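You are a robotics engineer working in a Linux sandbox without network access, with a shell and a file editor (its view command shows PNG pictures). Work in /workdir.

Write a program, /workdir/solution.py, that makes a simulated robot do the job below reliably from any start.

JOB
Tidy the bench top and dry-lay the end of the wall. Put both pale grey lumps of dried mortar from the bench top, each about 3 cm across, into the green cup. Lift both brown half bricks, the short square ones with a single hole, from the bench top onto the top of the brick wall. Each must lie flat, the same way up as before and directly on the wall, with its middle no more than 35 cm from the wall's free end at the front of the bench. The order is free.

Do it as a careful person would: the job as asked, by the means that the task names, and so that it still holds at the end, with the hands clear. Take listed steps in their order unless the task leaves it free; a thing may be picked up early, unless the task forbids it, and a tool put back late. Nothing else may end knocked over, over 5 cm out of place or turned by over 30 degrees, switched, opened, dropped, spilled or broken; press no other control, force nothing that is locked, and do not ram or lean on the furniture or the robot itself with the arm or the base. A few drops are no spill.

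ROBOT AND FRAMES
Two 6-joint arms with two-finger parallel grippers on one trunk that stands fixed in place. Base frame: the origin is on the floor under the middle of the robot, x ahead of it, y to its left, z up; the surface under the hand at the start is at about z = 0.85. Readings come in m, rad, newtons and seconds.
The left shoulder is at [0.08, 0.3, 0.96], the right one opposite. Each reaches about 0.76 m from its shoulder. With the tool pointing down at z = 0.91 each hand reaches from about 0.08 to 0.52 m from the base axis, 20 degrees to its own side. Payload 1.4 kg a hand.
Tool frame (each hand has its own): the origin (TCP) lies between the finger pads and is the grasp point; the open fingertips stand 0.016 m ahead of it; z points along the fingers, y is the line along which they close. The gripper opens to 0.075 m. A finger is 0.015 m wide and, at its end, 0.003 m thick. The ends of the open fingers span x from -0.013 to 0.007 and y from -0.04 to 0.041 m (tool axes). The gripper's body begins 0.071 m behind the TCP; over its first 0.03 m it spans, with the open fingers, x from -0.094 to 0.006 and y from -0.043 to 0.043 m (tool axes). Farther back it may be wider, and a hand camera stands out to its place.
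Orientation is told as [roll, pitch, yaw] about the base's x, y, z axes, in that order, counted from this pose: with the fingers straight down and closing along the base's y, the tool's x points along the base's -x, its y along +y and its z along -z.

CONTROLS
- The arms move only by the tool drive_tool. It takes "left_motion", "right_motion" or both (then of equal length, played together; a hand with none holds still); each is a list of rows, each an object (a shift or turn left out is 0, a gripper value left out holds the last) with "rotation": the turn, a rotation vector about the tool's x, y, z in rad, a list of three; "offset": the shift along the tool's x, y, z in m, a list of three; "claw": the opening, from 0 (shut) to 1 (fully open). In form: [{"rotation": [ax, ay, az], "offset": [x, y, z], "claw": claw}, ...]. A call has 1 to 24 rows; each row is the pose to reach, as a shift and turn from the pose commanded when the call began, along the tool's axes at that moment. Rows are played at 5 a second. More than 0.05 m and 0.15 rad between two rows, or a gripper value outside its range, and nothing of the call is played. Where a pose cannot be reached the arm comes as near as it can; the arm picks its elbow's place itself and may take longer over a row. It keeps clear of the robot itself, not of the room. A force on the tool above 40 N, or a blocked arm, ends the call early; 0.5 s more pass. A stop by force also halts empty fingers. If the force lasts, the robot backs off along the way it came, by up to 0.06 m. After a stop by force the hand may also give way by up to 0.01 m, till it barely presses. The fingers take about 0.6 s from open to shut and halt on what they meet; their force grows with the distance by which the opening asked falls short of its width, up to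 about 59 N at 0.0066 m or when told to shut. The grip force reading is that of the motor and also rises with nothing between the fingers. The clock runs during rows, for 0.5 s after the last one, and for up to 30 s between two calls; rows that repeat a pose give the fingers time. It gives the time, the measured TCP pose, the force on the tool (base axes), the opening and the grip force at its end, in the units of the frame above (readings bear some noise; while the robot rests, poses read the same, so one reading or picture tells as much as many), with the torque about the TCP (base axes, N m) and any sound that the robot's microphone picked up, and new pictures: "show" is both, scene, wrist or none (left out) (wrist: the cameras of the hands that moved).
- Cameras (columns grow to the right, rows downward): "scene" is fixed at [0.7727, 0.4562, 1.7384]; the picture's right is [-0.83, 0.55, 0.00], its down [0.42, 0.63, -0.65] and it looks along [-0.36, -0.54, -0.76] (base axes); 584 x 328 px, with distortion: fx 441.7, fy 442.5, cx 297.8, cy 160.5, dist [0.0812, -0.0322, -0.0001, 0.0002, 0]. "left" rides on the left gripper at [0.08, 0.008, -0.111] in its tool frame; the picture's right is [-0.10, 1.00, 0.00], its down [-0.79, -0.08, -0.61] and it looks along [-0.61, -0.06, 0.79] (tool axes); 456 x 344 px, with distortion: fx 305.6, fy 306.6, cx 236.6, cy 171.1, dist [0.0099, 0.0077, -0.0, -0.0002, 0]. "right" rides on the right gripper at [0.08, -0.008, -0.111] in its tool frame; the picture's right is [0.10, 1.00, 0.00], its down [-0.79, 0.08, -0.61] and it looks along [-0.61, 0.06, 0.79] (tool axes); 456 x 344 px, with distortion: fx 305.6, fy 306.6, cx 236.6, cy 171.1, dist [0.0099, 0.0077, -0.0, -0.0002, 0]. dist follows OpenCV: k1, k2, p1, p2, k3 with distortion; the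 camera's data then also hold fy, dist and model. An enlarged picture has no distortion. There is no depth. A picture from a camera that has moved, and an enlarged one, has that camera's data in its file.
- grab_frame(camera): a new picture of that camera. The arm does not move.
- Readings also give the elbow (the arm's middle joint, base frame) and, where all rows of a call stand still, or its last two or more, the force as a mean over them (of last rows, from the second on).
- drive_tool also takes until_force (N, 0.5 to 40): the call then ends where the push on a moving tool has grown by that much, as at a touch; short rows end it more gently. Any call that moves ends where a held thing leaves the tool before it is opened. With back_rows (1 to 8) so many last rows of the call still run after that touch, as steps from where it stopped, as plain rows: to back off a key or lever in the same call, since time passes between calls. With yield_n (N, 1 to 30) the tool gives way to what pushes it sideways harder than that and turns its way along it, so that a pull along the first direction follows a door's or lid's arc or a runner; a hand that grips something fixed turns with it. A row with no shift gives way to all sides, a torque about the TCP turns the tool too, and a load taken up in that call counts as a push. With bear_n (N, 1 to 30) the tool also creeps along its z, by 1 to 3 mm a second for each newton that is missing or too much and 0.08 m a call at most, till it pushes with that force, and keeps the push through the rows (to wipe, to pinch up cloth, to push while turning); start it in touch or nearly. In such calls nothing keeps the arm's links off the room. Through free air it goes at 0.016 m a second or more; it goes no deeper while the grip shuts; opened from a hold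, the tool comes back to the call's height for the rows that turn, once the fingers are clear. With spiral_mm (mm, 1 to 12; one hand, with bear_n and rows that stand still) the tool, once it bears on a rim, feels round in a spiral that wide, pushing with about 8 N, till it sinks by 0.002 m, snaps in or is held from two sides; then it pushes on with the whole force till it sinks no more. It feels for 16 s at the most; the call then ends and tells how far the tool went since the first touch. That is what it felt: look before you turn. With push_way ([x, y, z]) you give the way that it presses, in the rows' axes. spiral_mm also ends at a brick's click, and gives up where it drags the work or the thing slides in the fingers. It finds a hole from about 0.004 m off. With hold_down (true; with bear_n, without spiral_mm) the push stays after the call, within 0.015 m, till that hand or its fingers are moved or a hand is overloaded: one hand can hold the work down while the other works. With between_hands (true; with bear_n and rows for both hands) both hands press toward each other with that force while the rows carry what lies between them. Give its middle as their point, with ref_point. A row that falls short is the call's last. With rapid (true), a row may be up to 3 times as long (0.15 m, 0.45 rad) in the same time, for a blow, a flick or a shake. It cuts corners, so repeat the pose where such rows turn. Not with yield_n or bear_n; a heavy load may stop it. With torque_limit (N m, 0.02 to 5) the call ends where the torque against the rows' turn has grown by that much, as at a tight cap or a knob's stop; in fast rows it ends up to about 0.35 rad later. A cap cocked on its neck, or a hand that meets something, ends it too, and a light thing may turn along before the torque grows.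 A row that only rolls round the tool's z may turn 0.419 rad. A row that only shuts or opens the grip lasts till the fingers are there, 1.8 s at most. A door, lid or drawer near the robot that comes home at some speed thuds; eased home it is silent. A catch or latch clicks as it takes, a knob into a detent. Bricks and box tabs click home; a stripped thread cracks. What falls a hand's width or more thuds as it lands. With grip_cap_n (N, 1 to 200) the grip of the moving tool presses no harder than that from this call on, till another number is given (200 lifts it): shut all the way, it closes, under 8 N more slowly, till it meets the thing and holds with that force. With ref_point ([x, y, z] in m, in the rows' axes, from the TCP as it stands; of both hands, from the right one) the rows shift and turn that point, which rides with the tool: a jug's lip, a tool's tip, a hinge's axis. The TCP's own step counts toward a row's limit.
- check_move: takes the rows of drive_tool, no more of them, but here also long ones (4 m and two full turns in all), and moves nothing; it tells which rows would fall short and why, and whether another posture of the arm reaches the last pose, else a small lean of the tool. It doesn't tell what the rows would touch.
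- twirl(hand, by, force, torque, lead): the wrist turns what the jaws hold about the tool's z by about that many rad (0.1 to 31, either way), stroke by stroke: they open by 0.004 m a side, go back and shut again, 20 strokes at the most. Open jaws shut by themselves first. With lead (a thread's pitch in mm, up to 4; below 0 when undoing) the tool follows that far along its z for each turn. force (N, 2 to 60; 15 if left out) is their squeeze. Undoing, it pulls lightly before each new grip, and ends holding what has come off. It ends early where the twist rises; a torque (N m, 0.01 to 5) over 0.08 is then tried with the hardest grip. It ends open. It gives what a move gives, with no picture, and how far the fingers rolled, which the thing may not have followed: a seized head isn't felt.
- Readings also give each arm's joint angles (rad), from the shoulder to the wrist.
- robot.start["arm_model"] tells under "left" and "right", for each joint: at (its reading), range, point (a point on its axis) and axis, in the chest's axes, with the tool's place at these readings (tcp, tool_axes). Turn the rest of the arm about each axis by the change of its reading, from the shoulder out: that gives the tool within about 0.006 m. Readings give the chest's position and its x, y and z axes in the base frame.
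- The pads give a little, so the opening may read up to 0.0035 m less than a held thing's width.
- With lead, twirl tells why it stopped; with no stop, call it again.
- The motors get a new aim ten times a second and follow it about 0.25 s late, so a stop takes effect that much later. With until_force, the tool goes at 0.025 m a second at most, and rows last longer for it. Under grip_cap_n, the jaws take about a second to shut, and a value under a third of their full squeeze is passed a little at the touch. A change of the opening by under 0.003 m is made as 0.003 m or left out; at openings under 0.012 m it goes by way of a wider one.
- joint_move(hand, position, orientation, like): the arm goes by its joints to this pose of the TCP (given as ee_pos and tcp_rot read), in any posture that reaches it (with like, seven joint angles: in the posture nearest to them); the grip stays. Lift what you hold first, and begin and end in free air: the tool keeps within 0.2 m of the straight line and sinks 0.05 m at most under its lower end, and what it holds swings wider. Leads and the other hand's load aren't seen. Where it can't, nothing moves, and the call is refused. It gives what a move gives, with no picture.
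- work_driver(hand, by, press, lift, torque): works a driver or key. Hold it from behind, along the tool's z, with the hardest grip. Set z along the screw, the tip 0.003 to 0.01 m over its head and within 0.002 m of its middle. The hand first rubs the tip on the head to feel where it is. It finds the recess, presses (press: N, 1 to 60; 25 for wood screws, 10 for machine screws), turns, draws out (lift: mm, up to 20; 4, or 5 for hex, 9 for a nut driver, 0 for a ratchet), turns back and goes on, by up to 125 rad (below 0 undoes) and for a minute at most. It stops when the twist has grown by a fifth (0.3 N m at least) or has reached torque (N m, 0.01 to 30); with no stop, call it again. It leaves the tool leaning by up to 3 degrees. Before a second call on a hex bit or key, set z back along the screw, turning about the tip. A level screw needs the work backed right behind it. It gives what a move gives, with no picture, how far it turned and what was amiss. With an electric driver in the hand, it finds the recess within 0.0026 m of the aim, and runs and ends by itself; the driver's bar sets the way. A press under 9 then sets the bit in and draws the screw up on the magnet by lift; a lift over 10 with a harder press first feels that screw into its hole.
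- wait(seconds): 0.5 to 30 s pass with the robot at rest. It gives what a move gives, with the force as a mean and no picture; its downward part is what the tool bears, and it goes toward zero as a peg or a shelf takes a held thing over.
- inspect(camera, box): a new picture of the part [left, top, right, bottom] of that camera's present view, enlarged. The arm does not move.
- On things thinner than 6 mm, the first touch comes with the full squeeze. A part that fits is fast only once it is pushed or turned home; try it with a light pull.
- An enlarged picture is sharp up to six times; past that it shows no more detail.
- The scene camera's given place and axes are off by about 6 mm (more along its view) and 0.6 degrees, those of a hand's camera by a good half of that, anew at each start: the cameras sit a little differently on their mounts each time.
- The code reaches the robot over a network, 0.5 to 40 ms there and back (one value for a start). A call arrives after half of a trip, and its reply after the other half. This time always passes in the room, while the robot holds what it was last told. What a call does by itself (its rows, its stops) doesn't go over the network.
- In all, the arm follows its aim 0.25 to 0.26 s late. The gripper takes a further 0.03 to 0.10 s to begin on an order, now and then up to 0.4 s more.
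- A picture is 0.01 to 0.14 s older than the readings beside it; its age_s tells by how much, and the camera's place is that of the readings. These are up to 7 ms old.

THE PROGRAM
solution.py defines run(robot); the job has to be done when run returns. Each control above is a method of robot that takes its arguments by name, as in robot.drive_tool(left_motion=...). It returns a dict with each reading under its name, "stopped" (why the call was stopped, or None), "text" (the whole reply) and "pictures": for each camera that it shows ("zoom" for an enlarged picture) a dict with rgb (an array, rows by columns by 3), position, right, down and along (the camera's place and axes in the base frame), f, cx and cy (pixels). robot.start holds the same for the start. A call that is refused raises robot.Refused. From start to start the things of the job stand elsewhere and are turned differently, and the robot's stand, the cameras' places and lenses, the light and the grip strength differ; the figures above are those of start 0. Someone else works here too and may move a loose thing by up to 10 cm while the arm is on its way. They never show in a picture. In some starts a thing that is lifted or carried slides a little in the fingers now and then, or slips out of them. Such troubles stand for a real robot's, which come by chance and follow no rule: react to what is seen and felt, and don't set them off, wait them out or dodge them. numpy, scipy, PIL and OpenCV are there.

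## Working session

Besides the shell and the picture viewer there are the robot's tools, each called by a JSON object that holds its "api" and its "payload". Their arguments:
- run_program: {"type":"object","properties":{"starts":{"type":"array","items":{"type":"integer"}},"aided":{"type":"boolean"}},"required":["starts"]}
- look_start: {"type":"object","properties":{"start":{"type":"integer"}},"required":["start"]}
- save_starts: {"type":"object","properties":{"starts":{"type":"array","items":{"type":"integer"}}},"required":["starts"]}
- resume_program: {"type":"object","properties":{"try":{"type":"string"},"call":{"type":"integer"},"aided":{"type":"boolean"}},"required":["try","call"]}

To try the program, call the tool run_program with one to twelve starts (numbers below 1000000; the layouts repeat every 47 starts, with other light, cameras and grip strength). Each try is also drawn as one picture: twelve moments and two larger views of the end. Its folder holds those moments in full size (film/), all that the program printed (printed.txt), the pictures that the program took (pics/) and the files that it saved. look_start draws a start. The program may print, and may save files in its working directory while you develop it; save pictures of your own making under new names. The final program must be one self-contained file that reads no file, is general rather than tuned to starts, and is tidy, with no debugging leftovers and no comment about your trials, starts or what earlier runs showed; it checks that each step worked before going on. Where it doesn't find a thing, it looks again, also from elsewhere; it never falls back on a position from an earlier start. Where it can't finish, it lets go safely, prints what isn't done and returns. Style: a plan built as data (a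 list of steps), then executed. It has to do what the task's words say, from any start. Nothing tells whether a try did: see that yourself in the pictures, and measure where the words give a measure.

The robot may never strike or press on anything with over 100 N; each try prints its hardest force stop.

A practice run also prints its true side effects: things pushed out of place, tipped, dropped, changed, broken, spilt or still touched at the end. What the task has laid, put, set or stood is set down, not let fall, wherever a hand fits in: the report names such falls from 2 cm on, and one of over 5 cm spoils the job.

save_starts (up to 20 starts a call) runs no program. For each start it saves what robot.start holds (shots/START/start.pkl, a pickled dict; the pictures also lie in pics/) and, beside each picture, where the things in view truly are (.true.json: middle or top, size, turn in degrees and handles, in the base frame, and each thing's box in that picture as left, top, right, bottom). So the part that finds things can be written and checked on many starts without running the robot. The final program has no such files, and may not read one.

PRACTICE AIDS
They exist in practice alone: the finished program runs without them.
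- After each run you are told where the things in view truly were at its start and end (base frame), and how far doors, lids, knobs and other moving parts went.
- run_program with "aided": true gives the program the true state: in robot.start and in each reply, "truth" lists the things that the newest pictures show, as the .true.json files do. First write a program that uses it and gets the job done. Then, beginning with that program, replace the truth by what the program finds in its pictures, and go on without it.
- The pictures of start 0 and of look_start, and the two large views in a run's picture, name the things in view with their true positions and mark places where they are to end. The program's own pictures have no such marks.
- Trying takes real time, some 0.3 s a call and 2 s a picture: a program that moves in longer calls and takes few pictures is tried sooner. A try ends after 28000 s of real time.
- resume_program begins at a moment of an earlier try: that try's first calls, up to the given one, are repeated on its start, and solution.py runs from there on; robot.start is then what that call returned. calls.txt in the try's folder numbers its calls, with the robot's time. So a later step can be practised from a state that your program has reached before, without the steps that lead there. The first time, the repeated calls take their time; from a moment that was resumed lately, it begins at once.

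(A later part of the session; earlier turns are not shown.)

```bash
cd /workdir; cat parts/1_head.py parts/2_shapes.py parts/3_kin.py
```

```text
"""Lay two half bricks on the end of a wall and put two mortar lumps into a cup.

The scene camera maps the bench, and a hand's camera corrects the aim before each
contact. A half brick is wider than the gripper opens, so the right hand pinches it
between its hole and one side. The left hand sets the lumps down inside the cup.

A pose is (x, y, z, heading, lean, bank): heading turns the hand about the vertical, lean
tips the fingers forward from straight down, and bank tips the hand over to its right.
"""
from collections import namedtuple
from contextlib import suppress
from copy import copy
from dataclasses import dataclass, replace
from functools import cached_property, partial
from itertools import combinations, product

import cv2
import numpy as np
from scipy.ndimage import gaussian_filter1d, map_coordinates, maximum_filter
from scipy.optimize import differential_evolution, least_squares
from scipy.spatial.transform import Rotation

# The things of the job (m, N).
BENCH_Z = 0.85
BRICK_HALF, BRICK_HEIGHT, BRICK_WEIGHT = 0.046, 0.057, 8.3
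BRICK_TOP = BENCH_Z + BRICK_HEIGHT
HOLE_WIDTH = 0.0345
WALL_TOP, LAYING_SPAN = BENCH_Z + 0.044, 0.35
LAID_TOP = WALL_TOP + BRICK_HEIGHT
CUP_HEIGHT, CUP_FLOOR = 0.085, 0.007
CUP_RIM_RADIUS, CUP_BORE_RADIUS, CUP_FOOT_RADIUS = 0.0505, 0.047, 0.0395
LUMP_RISE, WIDEST_LUMP = 0.009, 0.034
LUMP_Z = BENCH_Z + LUMP_RISE
WORK_AREA = np.array([[0.24, -0.60], [0.84, 0.46]])

# The robot (m, rad, N m / rad).
SHOULDER = {"left": np.array([0.06, 0.3, 0.96]), "right": np.array([0.06, -0.3, 0.96])}
JOINT_AXES = np.eye(3)[[2, 1, 1, 1, 0, 2]]
LINKS = np.array([[0.02, 0, 0], [0, 0, 0.264], [-0.06, 0, 0.245], [0, 0, 0.0738],
                  [0, 0, 0], [0.044, 0, 0.1666]])
JOINT_LOW = np.array([-2.5, -1.5, 0.45, -1.53, -1.53, -2.05])
JOINT_HIGH = np.array([2.5, 2.0, 3.05, 1.53, 1.53, 2.05])
STIFFNESS = np.array([80.0, 80.0, 80.0, 10.0, 10.0, 10.0])
FULL_OPENING, EMPTY_OPENING = 0.075, 0.008
NO_TRIM = np.zeros(6)
POINTING_DOWN = np.diag([-1.0, 1.0, -1.0])
PARKED = {"left": np.array([0.17, 0.47, 1.0, 1.0, 0.2, 0.0]),
          "right": np.array([0.24, -0.28, 1.0, 0.1, 0.2, 0.0])}
UP, TURN, LEAN, BANK = np.eye(6)[2:]
CAMERA_MOUNT, CAMERA_SLANT = np.array([0.08, 0.0, -0.111]), 0.66
MOUNT_ERRORS = Rotation.from_euler("y", -0.53).apply(
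    np.mgrid[-0.008:0.008:49j, -0.008:0.008:41j, -0.004:0.004:5j].reshape(3, -1).T)

# How the work is done (m, N).
SLOTS = (0.175, 0.055, 0.295)
PINCH_ASIDE, PINCH_OPENING, PINCH_WIDTHS = 0.03, 0.053, (0.023, 0.038)
HOOK_OPENING, LUMP_OPENING, LUMP_SQUEEZE, LIGHT_PRESS = 0.007, 0.062, 14, 1.8
HOVER, CARRY_GAP, TRAVEL_Z = 0.045, 0.03, 1.0
EASY_REACH, FULL_REACH, MOST_BANK_OVER_WALL = 0.4, 0.71, 0.45
AWKWARD, TRIES, PASSES = 0.3, 7, 2
LOOKOUTS = [("right", (0.30, -0.15, 1.10, 0.4, 0.3)), ("left", (0.30, 0.15, 1.10, -0.3, 0.3)),
            ("right", (0.30, -0.38, 1.10, -0.1, 0.3)), ("left", (0.30, 0.30, 1.10, 0.0, 0.3)),
            ("right", (0.46, -0.18, 1.06, 1.1, 0.35)), ("left", (0.46, 0.30, 1.06, -0.9, 0.35))]

# Pictures.
LIGHT, WARMTH, GREEN = range(3)
CELL, TRUST_IN_HAND = 0.002, 0.8


DEBUG, NOTES = [], []  # DEV
def note(*a): NOTES.append(" ".join(str(np.round(x, 4)) if isinstance(x, (float, np.ndarray)) else str(x) for x in a))  # DEV
Choice = namedtuple("Choice", "cost route")


class Setback(Exception):
    """A step did not have the effect that it should have had."""


class Impasse(Setback):
    """A step cannot be done as things stand."""


# ---------------------------------------------------------------- shapes

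def unit(angle):
    return np.stack([np.cos(angle), np.sin(angle)], axis=-1)


def frame(angle):
    return unit(angle + np.array([0, np.pi / 2]))


def bearing(vector):
    return np.arctan2(vector[1], vector[0])


def least_turn(angle):
    """The smallest turn that sets a square the same way as that angle does."""
    return (angle + np.pi / 4) % (np.pi / 2) - np.pi / 4


def length(vectors):
    return np.linalg.norm(vectors, axis=-1)


def apart(a, b):
    """The distance as seen from above."""
    return length(a[..., :2] - b[..., :2])


def at_level(xy, z):
    return np.concatenate([xy, np.full_like(xy[..., :1], z)], axis=-1)


def in_work_area(point, border=0.0):
    return bool(((WORK_AREA[0] + border < point[:2]) & (point[:2] < WORK_AREA[1] - border)).all())


def past_corner(a, b):
    """The signed distance from a corner, given those from its two faces."""
    return np.hypot(np.maximum(a, 0), np.maximum(b, 0)) + np.minimum(np.maximum(a, b), 0)


AROUND = unit(np.linspace(0, 2 * np.pi, 48, endpoint=False))


@dataclass(frozen=True, eq=False)
class Thing:
    """An upright, rounded box; its top is at its place, or that much above it."""
    place: np.ndarray
    yaw: float = 0.0
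    half: tuple = (0.0, 0.0)
    radius: float = 0.0
    above: float = 0.0
    bank: float = 0.0

    @property
    def top(self):
        return self.place[2] + self.above

    @property
    def tipping(self):
        return Rotation.from_rotvec(self.bank * np.r_[unit(self.yaw), 0])

    def side_gap(self, points):
        beyond = abs((points[..., :2] - self.place[:2]) @ frame(self.yaw).T) - self.half
        return past_corner(beyond[..., 0], beyond[..., 1]) - self.radius

    def gap(self, points):
        return past_corner(self.side_gap(points), points[..., 2] - self.top)

    def moved(self, shift):
        return replace(self, place=self.place + shift)


def half_brick(hole, yaw):
    return Thing(hole, yaw, (BRICK_HALF, BRICK_HALF))


@dataclass(frozen=True, eq=False)
class Wall:
    """The middle of the wall top's free end, and the way that the wall runs from there."""
    end: np.ndarray
    heading: float

    def point(self, along, aside=0.0, up=0.0):
        return self.end + np.r_[[along, aside] @ frame(self.heading), up]

    def locate(self, point):
        """How far along the wall the point is, and how far towards the bench."""
        return frame(self.heading) @ (point[:2] - self.end[:2])

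    def obstacles(self):
        """The wall itself, and all that is behind it."""
        return [Thing(self.point(0.5), self.heading, (0.5, BRICK_HALF)),
                Thing(self.point(0.3, -0.2, 1.0), self.heading, (0.8, 0.11))]

    def with_gap(self):
        """The wall together with the gap beside it, which a load should cross without a halt."""
        return Thing(self.point(0.5), self.heading, (0.6, 0.105))

    def brick_in_gap(self, point):
        """A half brick as it roughly lies once it has fallen into that gap, abreast of the point."""
        return replace(half_brick(self.point(self.locate(point)[0], 0.1), self.heading), above=0.04)

    def off_bench(self):
        """What lies past the bench's front edge, which is in line with the wall's end."""
        return Thing(self.point(-0.505, up=BENCH_Z - WALL_TOP), self.heading, (0.5, 1.5))

    def has_bench_under(self, point):
        """Whether the point is well within the bench's front edge and the one by the wall."""
        return bool((self.locate(point) > (0.06, 0.17)).all())

    def is_under(self, point):
        return abs(self.locate(point)[1]) < 0.06

    def free_slots(self, obstacles):
        """The half bricks as they could lie on the wall, the best place first."""
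        slots = [half_brick(self.point(along, up=BRICK_HEIGHT), self.heading) for along in SLOTS]
        higher = [thing for thing in obstacles if thing.top > WALL_TOP + BRICK_HEIGHT / 2]
        return [slot for slot in slots
                if all(thing.side_gap(slot.place) > BRICK_HALF + 0.01 for thing in higher)]

    def carries(self, brick):
        """Whether the brick lies on the wall's end as it should."""
        along, aside = self.locate(brick.place)
        askew = least_turn(brick.yaw - self.heading)
        return (0.03 < along < LAYING_SPAN - 0.02 and abs(aside) < 0.025 and abs(askew) < 0.35
                and abs(brick.place[2] - LAID_TOP) < 0.025)


# ---------------------------------------------------------------- kinematics

def as_pose(values):
    """Poses, or changes of pose, with zeros for the values that are left out at the end."""
    return values @ np.eye(np.shape(values)[-1], 6)


def tool_axes(pose):
    return Rotation.from_euler("ZXY", pose[..., [3, 5, 4]] * [1, 1, -1]).as_matrix() @ POINTING_DOWN


def forward(pose):
    return as_pose(unit(pose[3]))


def upward(pose):
    return np.cos(pose[5]) * UP + np.sin(pose[5]) * as_pose(unit(pose[3] - np.pi / 2))


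def joints_at(side, poses):
    """Joint angles for tool poses; beyond the reach the elbow comes out nearly straight."""
    axes = tool_axes(poses)
    wrist = poses[..., :3] - axes @ LINKS[5] - SHOULDER[side]
    swing = np.arctan2(wrist[..., 1], wrist[..., 0])
    local = Rotation.from_rotvec(-swing[..., None] * JOINT_AXES[0]).as_matrix() @ axes
    pitch = np.arctan2(local[..., 0, 2], local[..., 2, 2]) % (2 * np.pi)
    yaw = -np.arcsin(np.clip(local[..., 1, 2], -1, 1))
    roll = np.arctan2(local[..., 1, 0], local[..., 1, 1])
    out = length(wrist[..., :2]) - LINKS[0, 0] - LINKS[3, 2] * np.sin(pitch)
    rise = wrist[..., 2] - LINKS[3, 2] * np.cos(pitch)
    upper, fore = length(LINKS[1:3])
    stretch = (out**2 + rise**2 - upper**2 - fore**2) / (2 * upper * fore)
    bend = np.arccos(np.clip(stretch, -1, 0.98))
    lift = np.arctan2(out, rise) - np.arctan2(fore * np.sin(bend), upper + fore * np.cos(bend))
    elbow = bend - np.arctan2(LINKS[2, 0], LINKS[2, 2])
    return np.stack([swing, lift, elbow, pitch - lift - elbow, yaw, roll], axis=-1)


def reachable(side, poses, spare=1.0):
    """Which poses the arm reaches; spare keeps room for later corrections."""
    joints = joints_at(side, poses)
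    margin = spare * np.array([0.1, 0.1, 0.28, 0.06, 0.1, 0.1])
    return ((joints > JOINT_LOW + margin) & (joints < JOINT_HIGH - margin)).all(axis=-1)


def follow_chain(side, joints):
    """The tool's place and axes, and how fast each joint raises the tool."""
    place, axes, hinges = SHOULDER[side], np.eye(3), []
    for angle, axis, link in zip(joints, JOINT_AXES, LINKS):
        hinges.append((place, axes @ axis))
        axes = axes @ Rotation.from_rotvec(angle * axis).as_matrix()
        place = place + axes @ link
    return place, axes, np.array([np.cross(axis, place - at)[2] for at, axis in hinges])


def pose_distance(a, b):
    return np.maximum(length((a - b)[..., :3]), 0.3 * length((a - b)[..., 3:]))


def trace(corners, step):
    """Poses along the straight legs between the corners, the first one included."""
    poses = [corners[0]]
    for a, b in zip(corners, corners[1:]):
        poses.extend(np.linspace(a, b, int(pose_distance(a, b) / step) + 2)[1:])
    return np.array(poses)


def risen(side, pose):
    """The pose raised for travel, leaning more or drawn in where the reach asks for it."""
    inward = as_pose(SHOULDER[side][:2] - pose[:2])
    change = LEAN if pose[4] < 0.3 else 0.2 * inward / length(inward)
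    options = pose + UP * max(TRAVEL_Z - pose[2], 0) + np.outer(np.linspace(0, 1, 41), change)
    return options[np.argmax(reachable(side, options, spare=0.6))]
```

```bash
cd /workdir; cat parts/4_arm.py parts/7_plan.py
```

```text
# ---------------------------------------------------------------- one arm

class Arm:
    """Drives one soft arm: aims above the goal by the sag under a load and trims out the rest."""

    def __init__(self, robot, side):
        self.robot, self.side, self.reading = robot, side, robot.start
        self.weight, self.taken_at, self.lost_at, self.view = 0.0, None, None, None
        self.mount_evidence = -length(MOUNT_ERRORS)
        self.take_stock()

    @property
    def place(self):
        return np.array(self.reading[self.side + "_ee_pos"])

    @property
    def axes(self):
        turn = Rotation.from_euler("xyz", self.reading[self.side + "_tcp_rot"])
        return turn.as_matrix() @ POINTING_DOWN

    @property
    def pose(self):
        heading, bank, pitch = Rotation.from_matrix(self.axes @ POINTING_DOWN).as_euler("ZXY")
        return np.r_[self.place, heading, -pitch, bank]

    @property
    def opening(self):
        return self.reading[self.side + "_grip_width"]

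    @property
    def felt_load(self):
        return -self.reading[self.side + "_wrist_force"][2]

    def sag(self, joints, load):
        return load * follow_chain(self.side, joints)[2] / STIFFNESS

    def take_stock(self):
        """Start afresh from where the arm is, and from how much it bears of what it holds."""
        joints = joints_at(self.side, self.pose)
        self.load = np.clip(self.felt_load, 0.0, self.weight)
        self.command = joints + self.sag(joints, self.load)
        self.goal, self.trim = self.pose, NO_TRIM

    def drive(self, rows, **options):
        self.reading = self.robot.drive_tool(**{self.side + "_motion": rows}, **options)
        self.nrows = len(rows)  # DEV
        [(note("LEANT", x), print("LEANT", x, self.goal.round(3))) for x in self.reading["text"].split("\n") if "leant" in x]  # DEV

    def check(self):
        """Make sure that the last motion ran to its end, and that nothing has left the hand."""
        note("   ", self.side, self.nrows, "goal", self.goal, "miss", ((self.pose - self.goal) * 1000).round(), "w", self.opening, "F", self.reading[self.side + "_wrist_force"], self.reading["stopped"] or "", self.reading.get("sound") or "")  # DEV
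        reason = self.reading["stopped"]
        if reason:
            self.reading = self.robot.wait(seconds=1.0)
        is_lost = self.taken_at is not None and self.opening < EMPTY_OPENING
        if is_lost:
            self.weight, self.taken_at, self.lost_at = 0.0, None, self.place
        if reason:
            self.take_stock()
            raise Setback(reason)
        if is_lost:
            self.bear(0.0)
            raise Setback(f"the {self.side} hand has lost what it held")

    def play(self, poses, load=None, trim=None):
        """Pass through the poses, one a row, while load and trim change evenly to those given."""
        loads, trims = (np.linspace(now, now if then is None else then, len(poses) + 1)[1:]
                        for now, then in ((self.load, load), (self.trim, trim)))
        commands = trims + [joints + self.sag(joints, weight)
                            for joints, weight in zip(joints_at(self.side, poses), loads)]
        for first in range(0, len(poses), 24):
            origin, start_axes, _ = follow_chain(self.side, self.command)
            rows = []
            for command in commands[first:first + 24]:
                place, axes, _ = follow_chain(self.side, command)
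                turn = Rotation.from_matrix(start_axes.T @ axes)
                rows.append({"offset": ((place - origin) @ start_axes).tolist(),
                             "rotation": turn.as_rotvec().tolist()})
            self.drive(rows)
            last = first + len(rows) - 1
            self.command, self.goal = commands[last], poses[last]
            self.load, self.trim = loads[last], trims[last]
            self.check()

    def move(self, *corners, step=0.025, **changes):
        poses = trace([self.goal, *corners], step)
        self.play(np.vstack([poses[1:], poses[-1]]), **changes)

    def travel(self, pose):
        """Go to the pose, over the top of everything unless it is close by."""
        if pose_distance(self.goal, pose) < 0.025:
            self.move(pose, step=0.012)
        else:
            self.move(risen(self.side, self.goal), risen(self.side, pose), pose,
                      load=self.weight, trim=NO_TRIM)

    def bear(self, load, trim=None):
        """Take up a load or hand it over to its support, without moving."""
        if load != self.load:
            self.play(np.tile(self.goal, (8, 1)), load, trim)

    def relax(self, press=0.0):
        """Bring the command to where the arm is, so that it pushes straight down or not at all."""
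        self.play(np.linspace(self.goal, self.pose, 9)[1:], -press, NO_TRIM)

    def settle(self, within=0.002, rounds=6):
        """Trim the command until the tool is at its goal; gives the distance that is left."""
        for _ in range(rounds):
            if length(self.place - self.goal[:3]) < within:
                break
            miss = joints_at(self.side, self.goal) - joints_at(self.side, self.pose)
            self.trim = np.clip(self.trim + np.clip(miss, -0.03, 0.03), -0.05, 0.05)
            self.play(np.tile(self.goal, (2, 1)))
        return length(self.place - self.goal[:3])

    def insert(self, pose):
        """Go down into a hole; a leaning finger enters short of its place, to miss the far rim."""
        trim, ahead, up = self.trim, forward(pose), upward(pose)
        for seat in pose + np.outer([0.0, 0.007, -0.006], ahead):
            entry = seat - 0.006 * np.tan(pose[4]) * ahead
            self.move(entry + 0.027 * up, step=0.008, trim=trim)
            self.settle(0.002, rounds=4)
            self.move(entry + 0.002 * up, seat, step=0.005)
            if self.settle(0.002, rounds=4) < 0.007:
                return
        raise Setback("the finger did not go into the hole")

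    def touch_down(self, pose):
        """Lower the fingertips until they rest; gives how far above the pose that is."""
        self.move(pose + 0.012 * UP, step=0.006)
        heights = [np.inf, self.place[2]]
        for _ in range(10):
            self.move(self.goal - 0.0055 * UP)
            heights.append(self.place[2])
            if heights[-3] - heights[-1] < 0.0025 and heights[-1] - self.goal[2] > 0.01:
                self.relax(LIGHT_PRESS)
                return self.place[2] - pose[2]
        raise Setback("the fingertips did not meet the bench")

    def open(self, opening, force=200):
        claw = float(np.clip(opening / FULL_OPENING, 0, 1))
        self.drive([{"claw": claw}] * 3, grip_cap_n=force)
        self.check()

    def shut(self, force):
        """Close the fingers; a thing that turns between them may end the call, yet stay held."""
        with suppress(Setback):
            self.open(0.0, force)
        self.taken_at = self.goal if self.opening > EMPTY_OPENING else None
        return self.opening

    def take(self, widths, force=200, weight=0.0):
        width = self.shut(force)
        if not widths[0] < width < widths[1]:
            self.let_go(PINCH_OPENING)
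            raise Setback(f"the fingers closed to {1000 * width:.0f} mm, which is no proper hold")
        self.weight = weight

    def let_go(self, opening):
        self.weight, self.taken_at = 0.0, None
        self.open(opening)

    def withdraw(self, opening):
        """Let go of a brick and rise from it; wriggle free if its weight is felt to come along."""
        self.relax()
        self.let_go(opening)
        seat = self.goal
        for wriggle in np.outer([0.0, 0.15, -0.3], TURN):
            self.move(seat + wriggle + 0.01 * UP, seat + HOVER * UP, step=0.006)
            if self.felt_load < 0.9 * BRICK_WEIGHT:
                return
        raise Setback("the half brick seems to hang on the fingers")

    def put_back(self):
        """Set down whatever is held where it was taken."""
        if self.taken_at is not None:
            self.bear(self.weight)
            self.travel(self.taken_at + CARRY_GAP * UP)
            self.move(self.taken_at - 0.004 * UP, step=0.006)
            self.bear(0.0)
            self.relax()
            self.let_go(PINCH_OPENING)

    def park(self):
        """Rise clear of the bench and fold the arm out of the scene camera's way."""
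        parked = PARKED[self.side]
        if pose_distance(self.goal, parked) < 1e-6:
            return
        self.travel(parked)
        turn = Rotation.from_matrix(tool_axes(parked) @ POINTING_DOWN)
        self.reading = self.robot.joint_move(hand=self.side, position=parked[:3].tolist(),
                                             orientation=turn.as_euler("xyz").tolist())
        self.command, self.trim = joints_at(self.side, parked), NO_TRIM

    def look(self):
        """A view from the hand's camera, whose place is checked against the open fingers."""
        reply = self.robot.grab_frame(camera=self.side)
        note("look", [(t["name"], t.get("centre")) for t in reply.get("truth", []) if t["name"] in ("half brick", "mortar dropping", "mixing cup")])  # DEV
        self.view = View(reply["pictures"][self.side])
        if self.opening > 0.045:
            self.mount_evidence += fingertip_fit(self.view, self.place, self.axes, self.opening)
        self.view.eye += self.axes @ MOUNT_ERRORS[self.mount_evidence.argmax()]
        note("mount", MOUNT_ERRORS[self.mount_evidence.argmax()], self.mount_evidence.max())  # DEV
        return self.view


# ---------------------------------------------------------------- choosing poses

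def choices(*ranges):
    """One array for each range, which together run through all combinations."""
    return [values.ravel() for values in np.meshgrid(*ranges)]


def hand_points(opening):
    """Points on the outside of the fingers, their rails, the camera and the wrist (tool axes)."""
    fingers = [(x, side * (opening / 2 + 0.003 + taper * back), 0.016 - back)
               for back in np.linspace(0, 0.075, 13) for side in (-1, 1)
               for x, taper in np.linspace((0.006, 0.33), (-0.005 - 0.9 * back, 0.25), 3)]
    rails = product((-0.094, -0.044, 0.006), (-0.043, 0, 0.043), (-0.06,))
    camera = product((0.069, 0.105), (-0.026, 0.026), (-0.101, -0.137))
    wrist = at_level(0.09 * AROUND[12:37:4], 0) - LINKS[5]
    return np.array([*fingers, *rails, *camera, *wrist])


def riding(poses, points):
    """Where points that are given in tool axes lie at each pose."""
    return poses[..., None, :3] + points @ tool_axes(poses).swapaxes(-1, -2)


def clearance(poses, points, obstacles):
    placed = riding(poses, points)
    return np.min([np.ones(len(poses))] + [thing.gap(placed).min(axis=1) for thing in obstacles], 0)


def workable(side, poses, rise=HOVER):
    return reachable(side, poses) & reachable(side, poses + rise * UP, spare=0.6)


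def finger_poses(point, depth, heading, lean, aside=0.0):
    """Poses with the fingers that deep past the point's level, and centred on it at that level."""
    cos, sin = np.cos(lean), np.sin(lean)
    drop = 0.016 * cos + 0.006 * sin - depth
    rear, front = (drop - 0.006 * sin) / cos, (drop + 0.0194 * sin) / (cos + 0.9 * sin)
    local = np.c_[0.45 * front - 0.0067, 0 * lean - aside, (rear + front) / 2]
    poses = as_pose(np.c_[0 * local, heading + 0 * lean, lean])
    poses[:, :3] = point - np.einsum("nij,nj->ni", tool_axes(poses), local)
    return poses


def lookout_pose(side, thing, obstacles, attempt=0):
    """A pose at travelling height with the thing's top well in view; another at each attempt."""
    point = thing.place + thing.tipping.apply([0, 0, 0.05]) * [1, 1, 0]
    back, aside, turn, lean = choices(np.linspace(0, 0.3, 31), (0, 0.03, 0.06), (0, -0.35, 0.35),
                                      np.linspace(0.1, 0.7, 13))
    heading = bearing(point - SHOULDER[side]) + turn
    places = point[:2] - back[:, None] * unit(heading) + aside[:, None] * unit(heading + np.pi / 2)
    poses = as_pose(np.c_[at_level(places, TRAVEL_Z), heading, lean])
    eyes = riding(poses, CAMERA_MOUNT[None])[:, 0]
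    slant = np.arctan2(apart(eyes, point), eyes[:, 2] - point[2])
    best_turn, off_centre = ((0, 0.2), (-0.35, 0.33), (0.35, 0.3), (0, 0.36))[attempt % 4]
    good = (reachable(side, poses) & (slant > lean + CAMERA_SLANT - off_centre)
            & (clearance(poses, hand_points(FULL_OPENING), [thing, *obstacles]) > 0.025))
    if not good.any():
        raise Setback("the hand cannot get a view of it")
    costs = back + aside + 0.1 * lean + 0.3 * abs(turn - best_turn)
    return poses[good][costs[good].argmin()]


def carry_route(corners, points, obstacles):
    """The lowest route by way of the corners on which the riding points clear the obstacles."""
    first, last = corners[0], corners[-1]
    poses = trace(corners, 0.015)
    poses[:, 2] = first[2]
    placed = riding(poses, points)
    gone = np.r_[0, np.cumsum(pose_distance(poses[1:], poses[:-1]))]
    rise = np.r_[np.zeros(len(poses) - 1), last[2] - first[2]].clip(0)
    for thing in obstacles:
        gaps = thing.side_gap(placed)
        over = gaps < np.minimum(max(gaps[0].min() - 0.002, 0.002) + 0.3 * gone, 0.02)[:, None]
        rise = np.maximum(rise, (over * (thing.top - placed[..., 2])).max(axis=1))
    poses[:, 2] += CARRY_GAP + (rise - 1.5 * abs(gone[:, None] - gone)).max(axis=1)
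    return np.vstack([first, poses, last])


def depth_in_hole(lean):
    """How deep a finger goes into a brick's hole; less so when it leans far."""
    return np.interp(lean, [0.58, 0.8, 1.2], [0.022, 0.019, 0.011])


def brick_foot(brick):
    square = AROUND[::2] / abs(AROUND[::2]).max(axis=1, keepdims=True)
    return brick.place + at_level(BRICK_HALF * square @ frame(brick.yaw), -BRICK_HEIGHT)


def plan_brick(wall, brick, obstacles, favoured=None):
    """The cheapest route, from pinch to release, that takes the brick onto the wall."""
    turn, lean = choices(np.arange(-2, 2) * np.pi / 2, np.linspace(0.15, 1.0, 18))
    depth, hand, foot = depth_in_hole(lean), hand_points(PINCH_OPENING), brick_foot(brick)

    def trouble(poses, *added):
        room = clearance(poses, hand, [*obstacles, *added])
        twist = np.clip(abs(joints_at("right", poses)[:, 4:]) - 0.6, 0, None).sum(axis=1)
        cost = 30 * np.clip(0.014 - room, 0, None) + 0.2 * twist
        return np.where(workable("right", poses) & (room > 0), cost, np.inf)

    takes = finger_poses(brick.place, depth, brick.yaw % (np.pi / 2) + turn, lean, PINCH_ASIDE)
    level = brick.place[2] + (0 if wall.is_under(brick.place) else LAID_TOP - BRICK_TOP)
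    slots = wall.free_slots(obstacles)
    gives = [finger_poses(at_level(slot.place[:2], level), depth, slot.yaw, lean, PINCH_ASIDE)
             for slot in slots]
    at_slots = [trouble(poses) + 0.2 * rank for rank, poses in enumerate(gives)]
    if len(slots) == len(SLOTS):
        # Filling the near slot first may bar the way to the far one.
        at_slots[1] += min(trouble(gives[0], slots[1].moved([0, 0, 0.006])).min(), 2)
    costs = trouble(takes) + 0.3 * abs(lean - 0.4) + 3 * np.clip(lean - 0.75, 0, None)
    if favoured is not None:
        costs += np.minimum(length(takes[:, 3:] - favoured[3:]) + 4 * apart(takes, favoured), 0.2)
    costs = np.ravel([costs + at_slot for at_slot in at_slots])
    best = Choice(np.inf, None)
    for index in np.argsort(costs)[:40]:
        if costs[index] >= best.cost:
            break
        take, give = takes[index % len(takes)], np.vstack(gives)[index]
        points = np.vstack([hand, (foot - take[:3]) @ tool_axes(take)])
        for away, beside in product([(0, 0), *(0.06 * AROUND[12:37:6])], (0.0, 0.11)):
            corners = [take, take + as_pose(away), give + as_pose([0, beside]), give]
            route = carry_route(corners, points, [*obstacles, wall.with_gap()])
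            climb = route[:, 2].max() - max(take[2], give[2]) - CARRY_GAP
            detour = length(np.diff(route[:, :3], axis=0)).sum() - apart(take, give)
            cost = costs[index] + 3 * climb + 0.4 * detour
            if cost < best.cost and reachable("right", route, spare=0.5).all():
                best = Choice(cost, route)
    return best


def roomiest(spots, wall, obstacles, near):
    """Of spots on the bench, one with room all round it, and of those the nearest to a point."""
    room = np.min([thing.side_gap(spots) for thing in obstacles], axis=0).clip(max=0.08)
    worth = room - 0.1 * apart(spots, near) + [wall.has_bench_under(spot) for spot in spots]
    return spots[worth.argmax()]


def plan_rescue(wall, brick, obstacles, favoured=None):
    """A route that pinches a wedged brick's upper side, rights it and lays it on the bench."""
    spots = [wall.point(*spot, BRICK_TOP - WALL_TOP)
             for spot in product(np.linspace(0.08, 0.24, 9), np.linspace(0.2, 0.4, 11))]
    spot = roomiest(np.array(spots), wall, obstacles, SHOULDER["right"])
    level = replace(wall.brick_in_gap(brick.place), yaw=brick.yaw)
    for lean in np.arange(0.4 if favoured is None else favoured[4], 1.0, 0.05)[:, None]:
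        flat = finger_poses(np.zeros(3), depth_in_hole(lean), brick.yaw, lean,
                            np.copysign(PINCH_ASIDE, brick.bank))[0]
        foot = (brick_foot(level) - level.place - flat[:3]) @ tool_axes(flat)
        route = carry_route(flat + as_pose([level.place, spot]), foot, [*obstacles, wall.with_gap()])
        route[0] = take = np.r_[brick.place + brick.tipping.apply(flat[:3]), flat[3:5],
                                min(brick.bank, MOST_BANK_OVER_WALL)]
        if (workable("right", take) and reachable("right", route, spare=0.5).all()
                and clearance(route, hand_points(PINCH_OPENING), obstacles).min() > 0):
            return Choice(0.0, route)
    return Choice(np.inf, None)


def plan_drag(wall, brick, obstacles, favoured=None):
    """A route on which shut fingers in the brick's hole draw it nearer, clear of all else."""
    heading = bearing(brick.place - SHOULDER["right"])
    leans = np.arange(0.3 if favoured is None else favoured[4], 1.2, 0.05)
    hooks = finger_poses(brick.place, depth_in_hole(leans).clip(max=0.0165) - 0.003, heading, leans)
    best = Choice(np.inf, None)
    for hook, turn, far in product(hooks[workable("right", hooks)][:1], np.linspace(-1.2, 1.2, 17),
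                                   (0.05, 0.075, 0.1)):
        shift = np.r_[-far * unit(heading + turn), 0]
        route = np.linspace(hook, hook + as_pose(shift), 11)
        swept = brick_foot(brick) + (route - hook)[:, None, :3]
        gaps = np.array([thing.side_gap(swept).min(axis=1) for thing in obstacles]).clip(max=0.025)
        cost = abs(apart(route[-1], SHOULDER["right"]) - EASY_REACH) - 2 * gaps[:, -1].min()
        if (cost < best.cost and (gaps > gaps[:, :1] - 0.004).all()
                and wall.has_bench_under(brick.place + shift) and workable("right", route).all()
                and clearance(route, hand_points(0.02), obstacles).min() > 0.005):
            best = Choice(cost, route[[0, -1]])
    return best


def plan_lump(side, lump, obstacles, favoured=None):
    """The roomiest pose with the fingertips on the bench at either side of the lump."""
    turn, lean = choices(np.linspace(-1.6, 1.6, 33), np.linspace(0.0, 0.9, 19))
    heading = bearing(lump.place - SHOULDER[side]) + turn
    middle = lump.place + at_level(0.0045 * unit(heading), 0)
    poses = finger_poses(middle, LUMP_RISE, heading, lean)
    sight_line = np.linspace(0.3, 1, 5)[:, None] * CAMERA_MOUNT
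    room = clearance(poses, np.vstack([hand_points(LUMP_OPENING), sight_line]), obstacles)
    costs = 30 * np.clip(0.022 - room, 0, None) + 0.7 * abs(lean - 0.3) + 0.04 * turn**2
    costs += 0.15 * np.sin(heading - lump.yaw)**2
    if favoured is not None:
        costs += np.minimum(0.5 * length(poses[:, 3:] - favoured[3:]), 0.15)
    costs[~(workable(side, poses) & (room > -0.005))] = np.inf
    return Choice(costs.min(), poses[[costs.argmin()]])


def plan_relay(side, wall, obstacles):
    """The pose that sets a lump down on the roomiest spot that both hands reach."""
    spots = np.transpose(choices(np.linspace(0.34, 0.5, 9), np.linspace(-0.1, 0.1, 11), [LUMP_Z]))
    return plan_lump(side, Thing(roomiest(spots, wall, obstacles, np.zeros(3))), obstacles)


def plan_cup(side, width, cup, obstacles, favoured=None):
    """A route from the cup's mouth down as near to its floor as the hand fits in."""
    turn, lean, ahead, height = choices(np.linspace(-0.8, 0.8, 5), np.linspace(0.25, 0.9, 14),
                                        np.linspace(-0.003, 0.018, 8), np.linspace(0.008, 0.04, 17))
    heading = bearing(cup.place - SHOULDER[side]) + turn
    spots = cup.place + np.c_[ahead[:, None] * unit(heading), height + CUP_FLOOR - CUP_HEIGHT]
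    poses = finger_poses(spots + [0, 0, LUMP_RISE], LUMP_RISE, heading, lean)
    hand = hand_points(width + 0.006)
    placed = riding(poses, hand[hand[:, 0] < 0.01]) - cup.place
    bore = CUP_BORE_RADIUS + placed[..., 2].clip(max=0) * (CUP_RIM_RADIUS - CUP_FOOT_RADIUS) / CUP_HEIGHT
    room = past_corner(bore - length(placed[..., :2]), placed[..., 2]).min(axis=1)
    room = np.minimum(room, clearance(poses, hand, obstacles) - 0.005)
    costs = 100 * np.clip(0.003 - room, 0, None) + 10 * height + 0.1 * lean + 0.08 * turn**2
    costs += 30 * np.clip(height - 0.018, 0, None)
    if favoured is not None:
        costs += np.minimum(0.5 * length(poses[:, 3:] - favoured[3:]), 0.15)
    costs[~(workable(side, poses, CUP_HEIGHT) & (room > 0))] = np.inf
    note("cup room", room[costs.argmin()], height[costs.argmin()], ahead[costs.argmin()])  # DEV
    floor = poses[costs.argmin()]
    return Choice(costs.min(), [floor + (cup.place[2] - 0.013 - floor[2]) * UP, floor])
```

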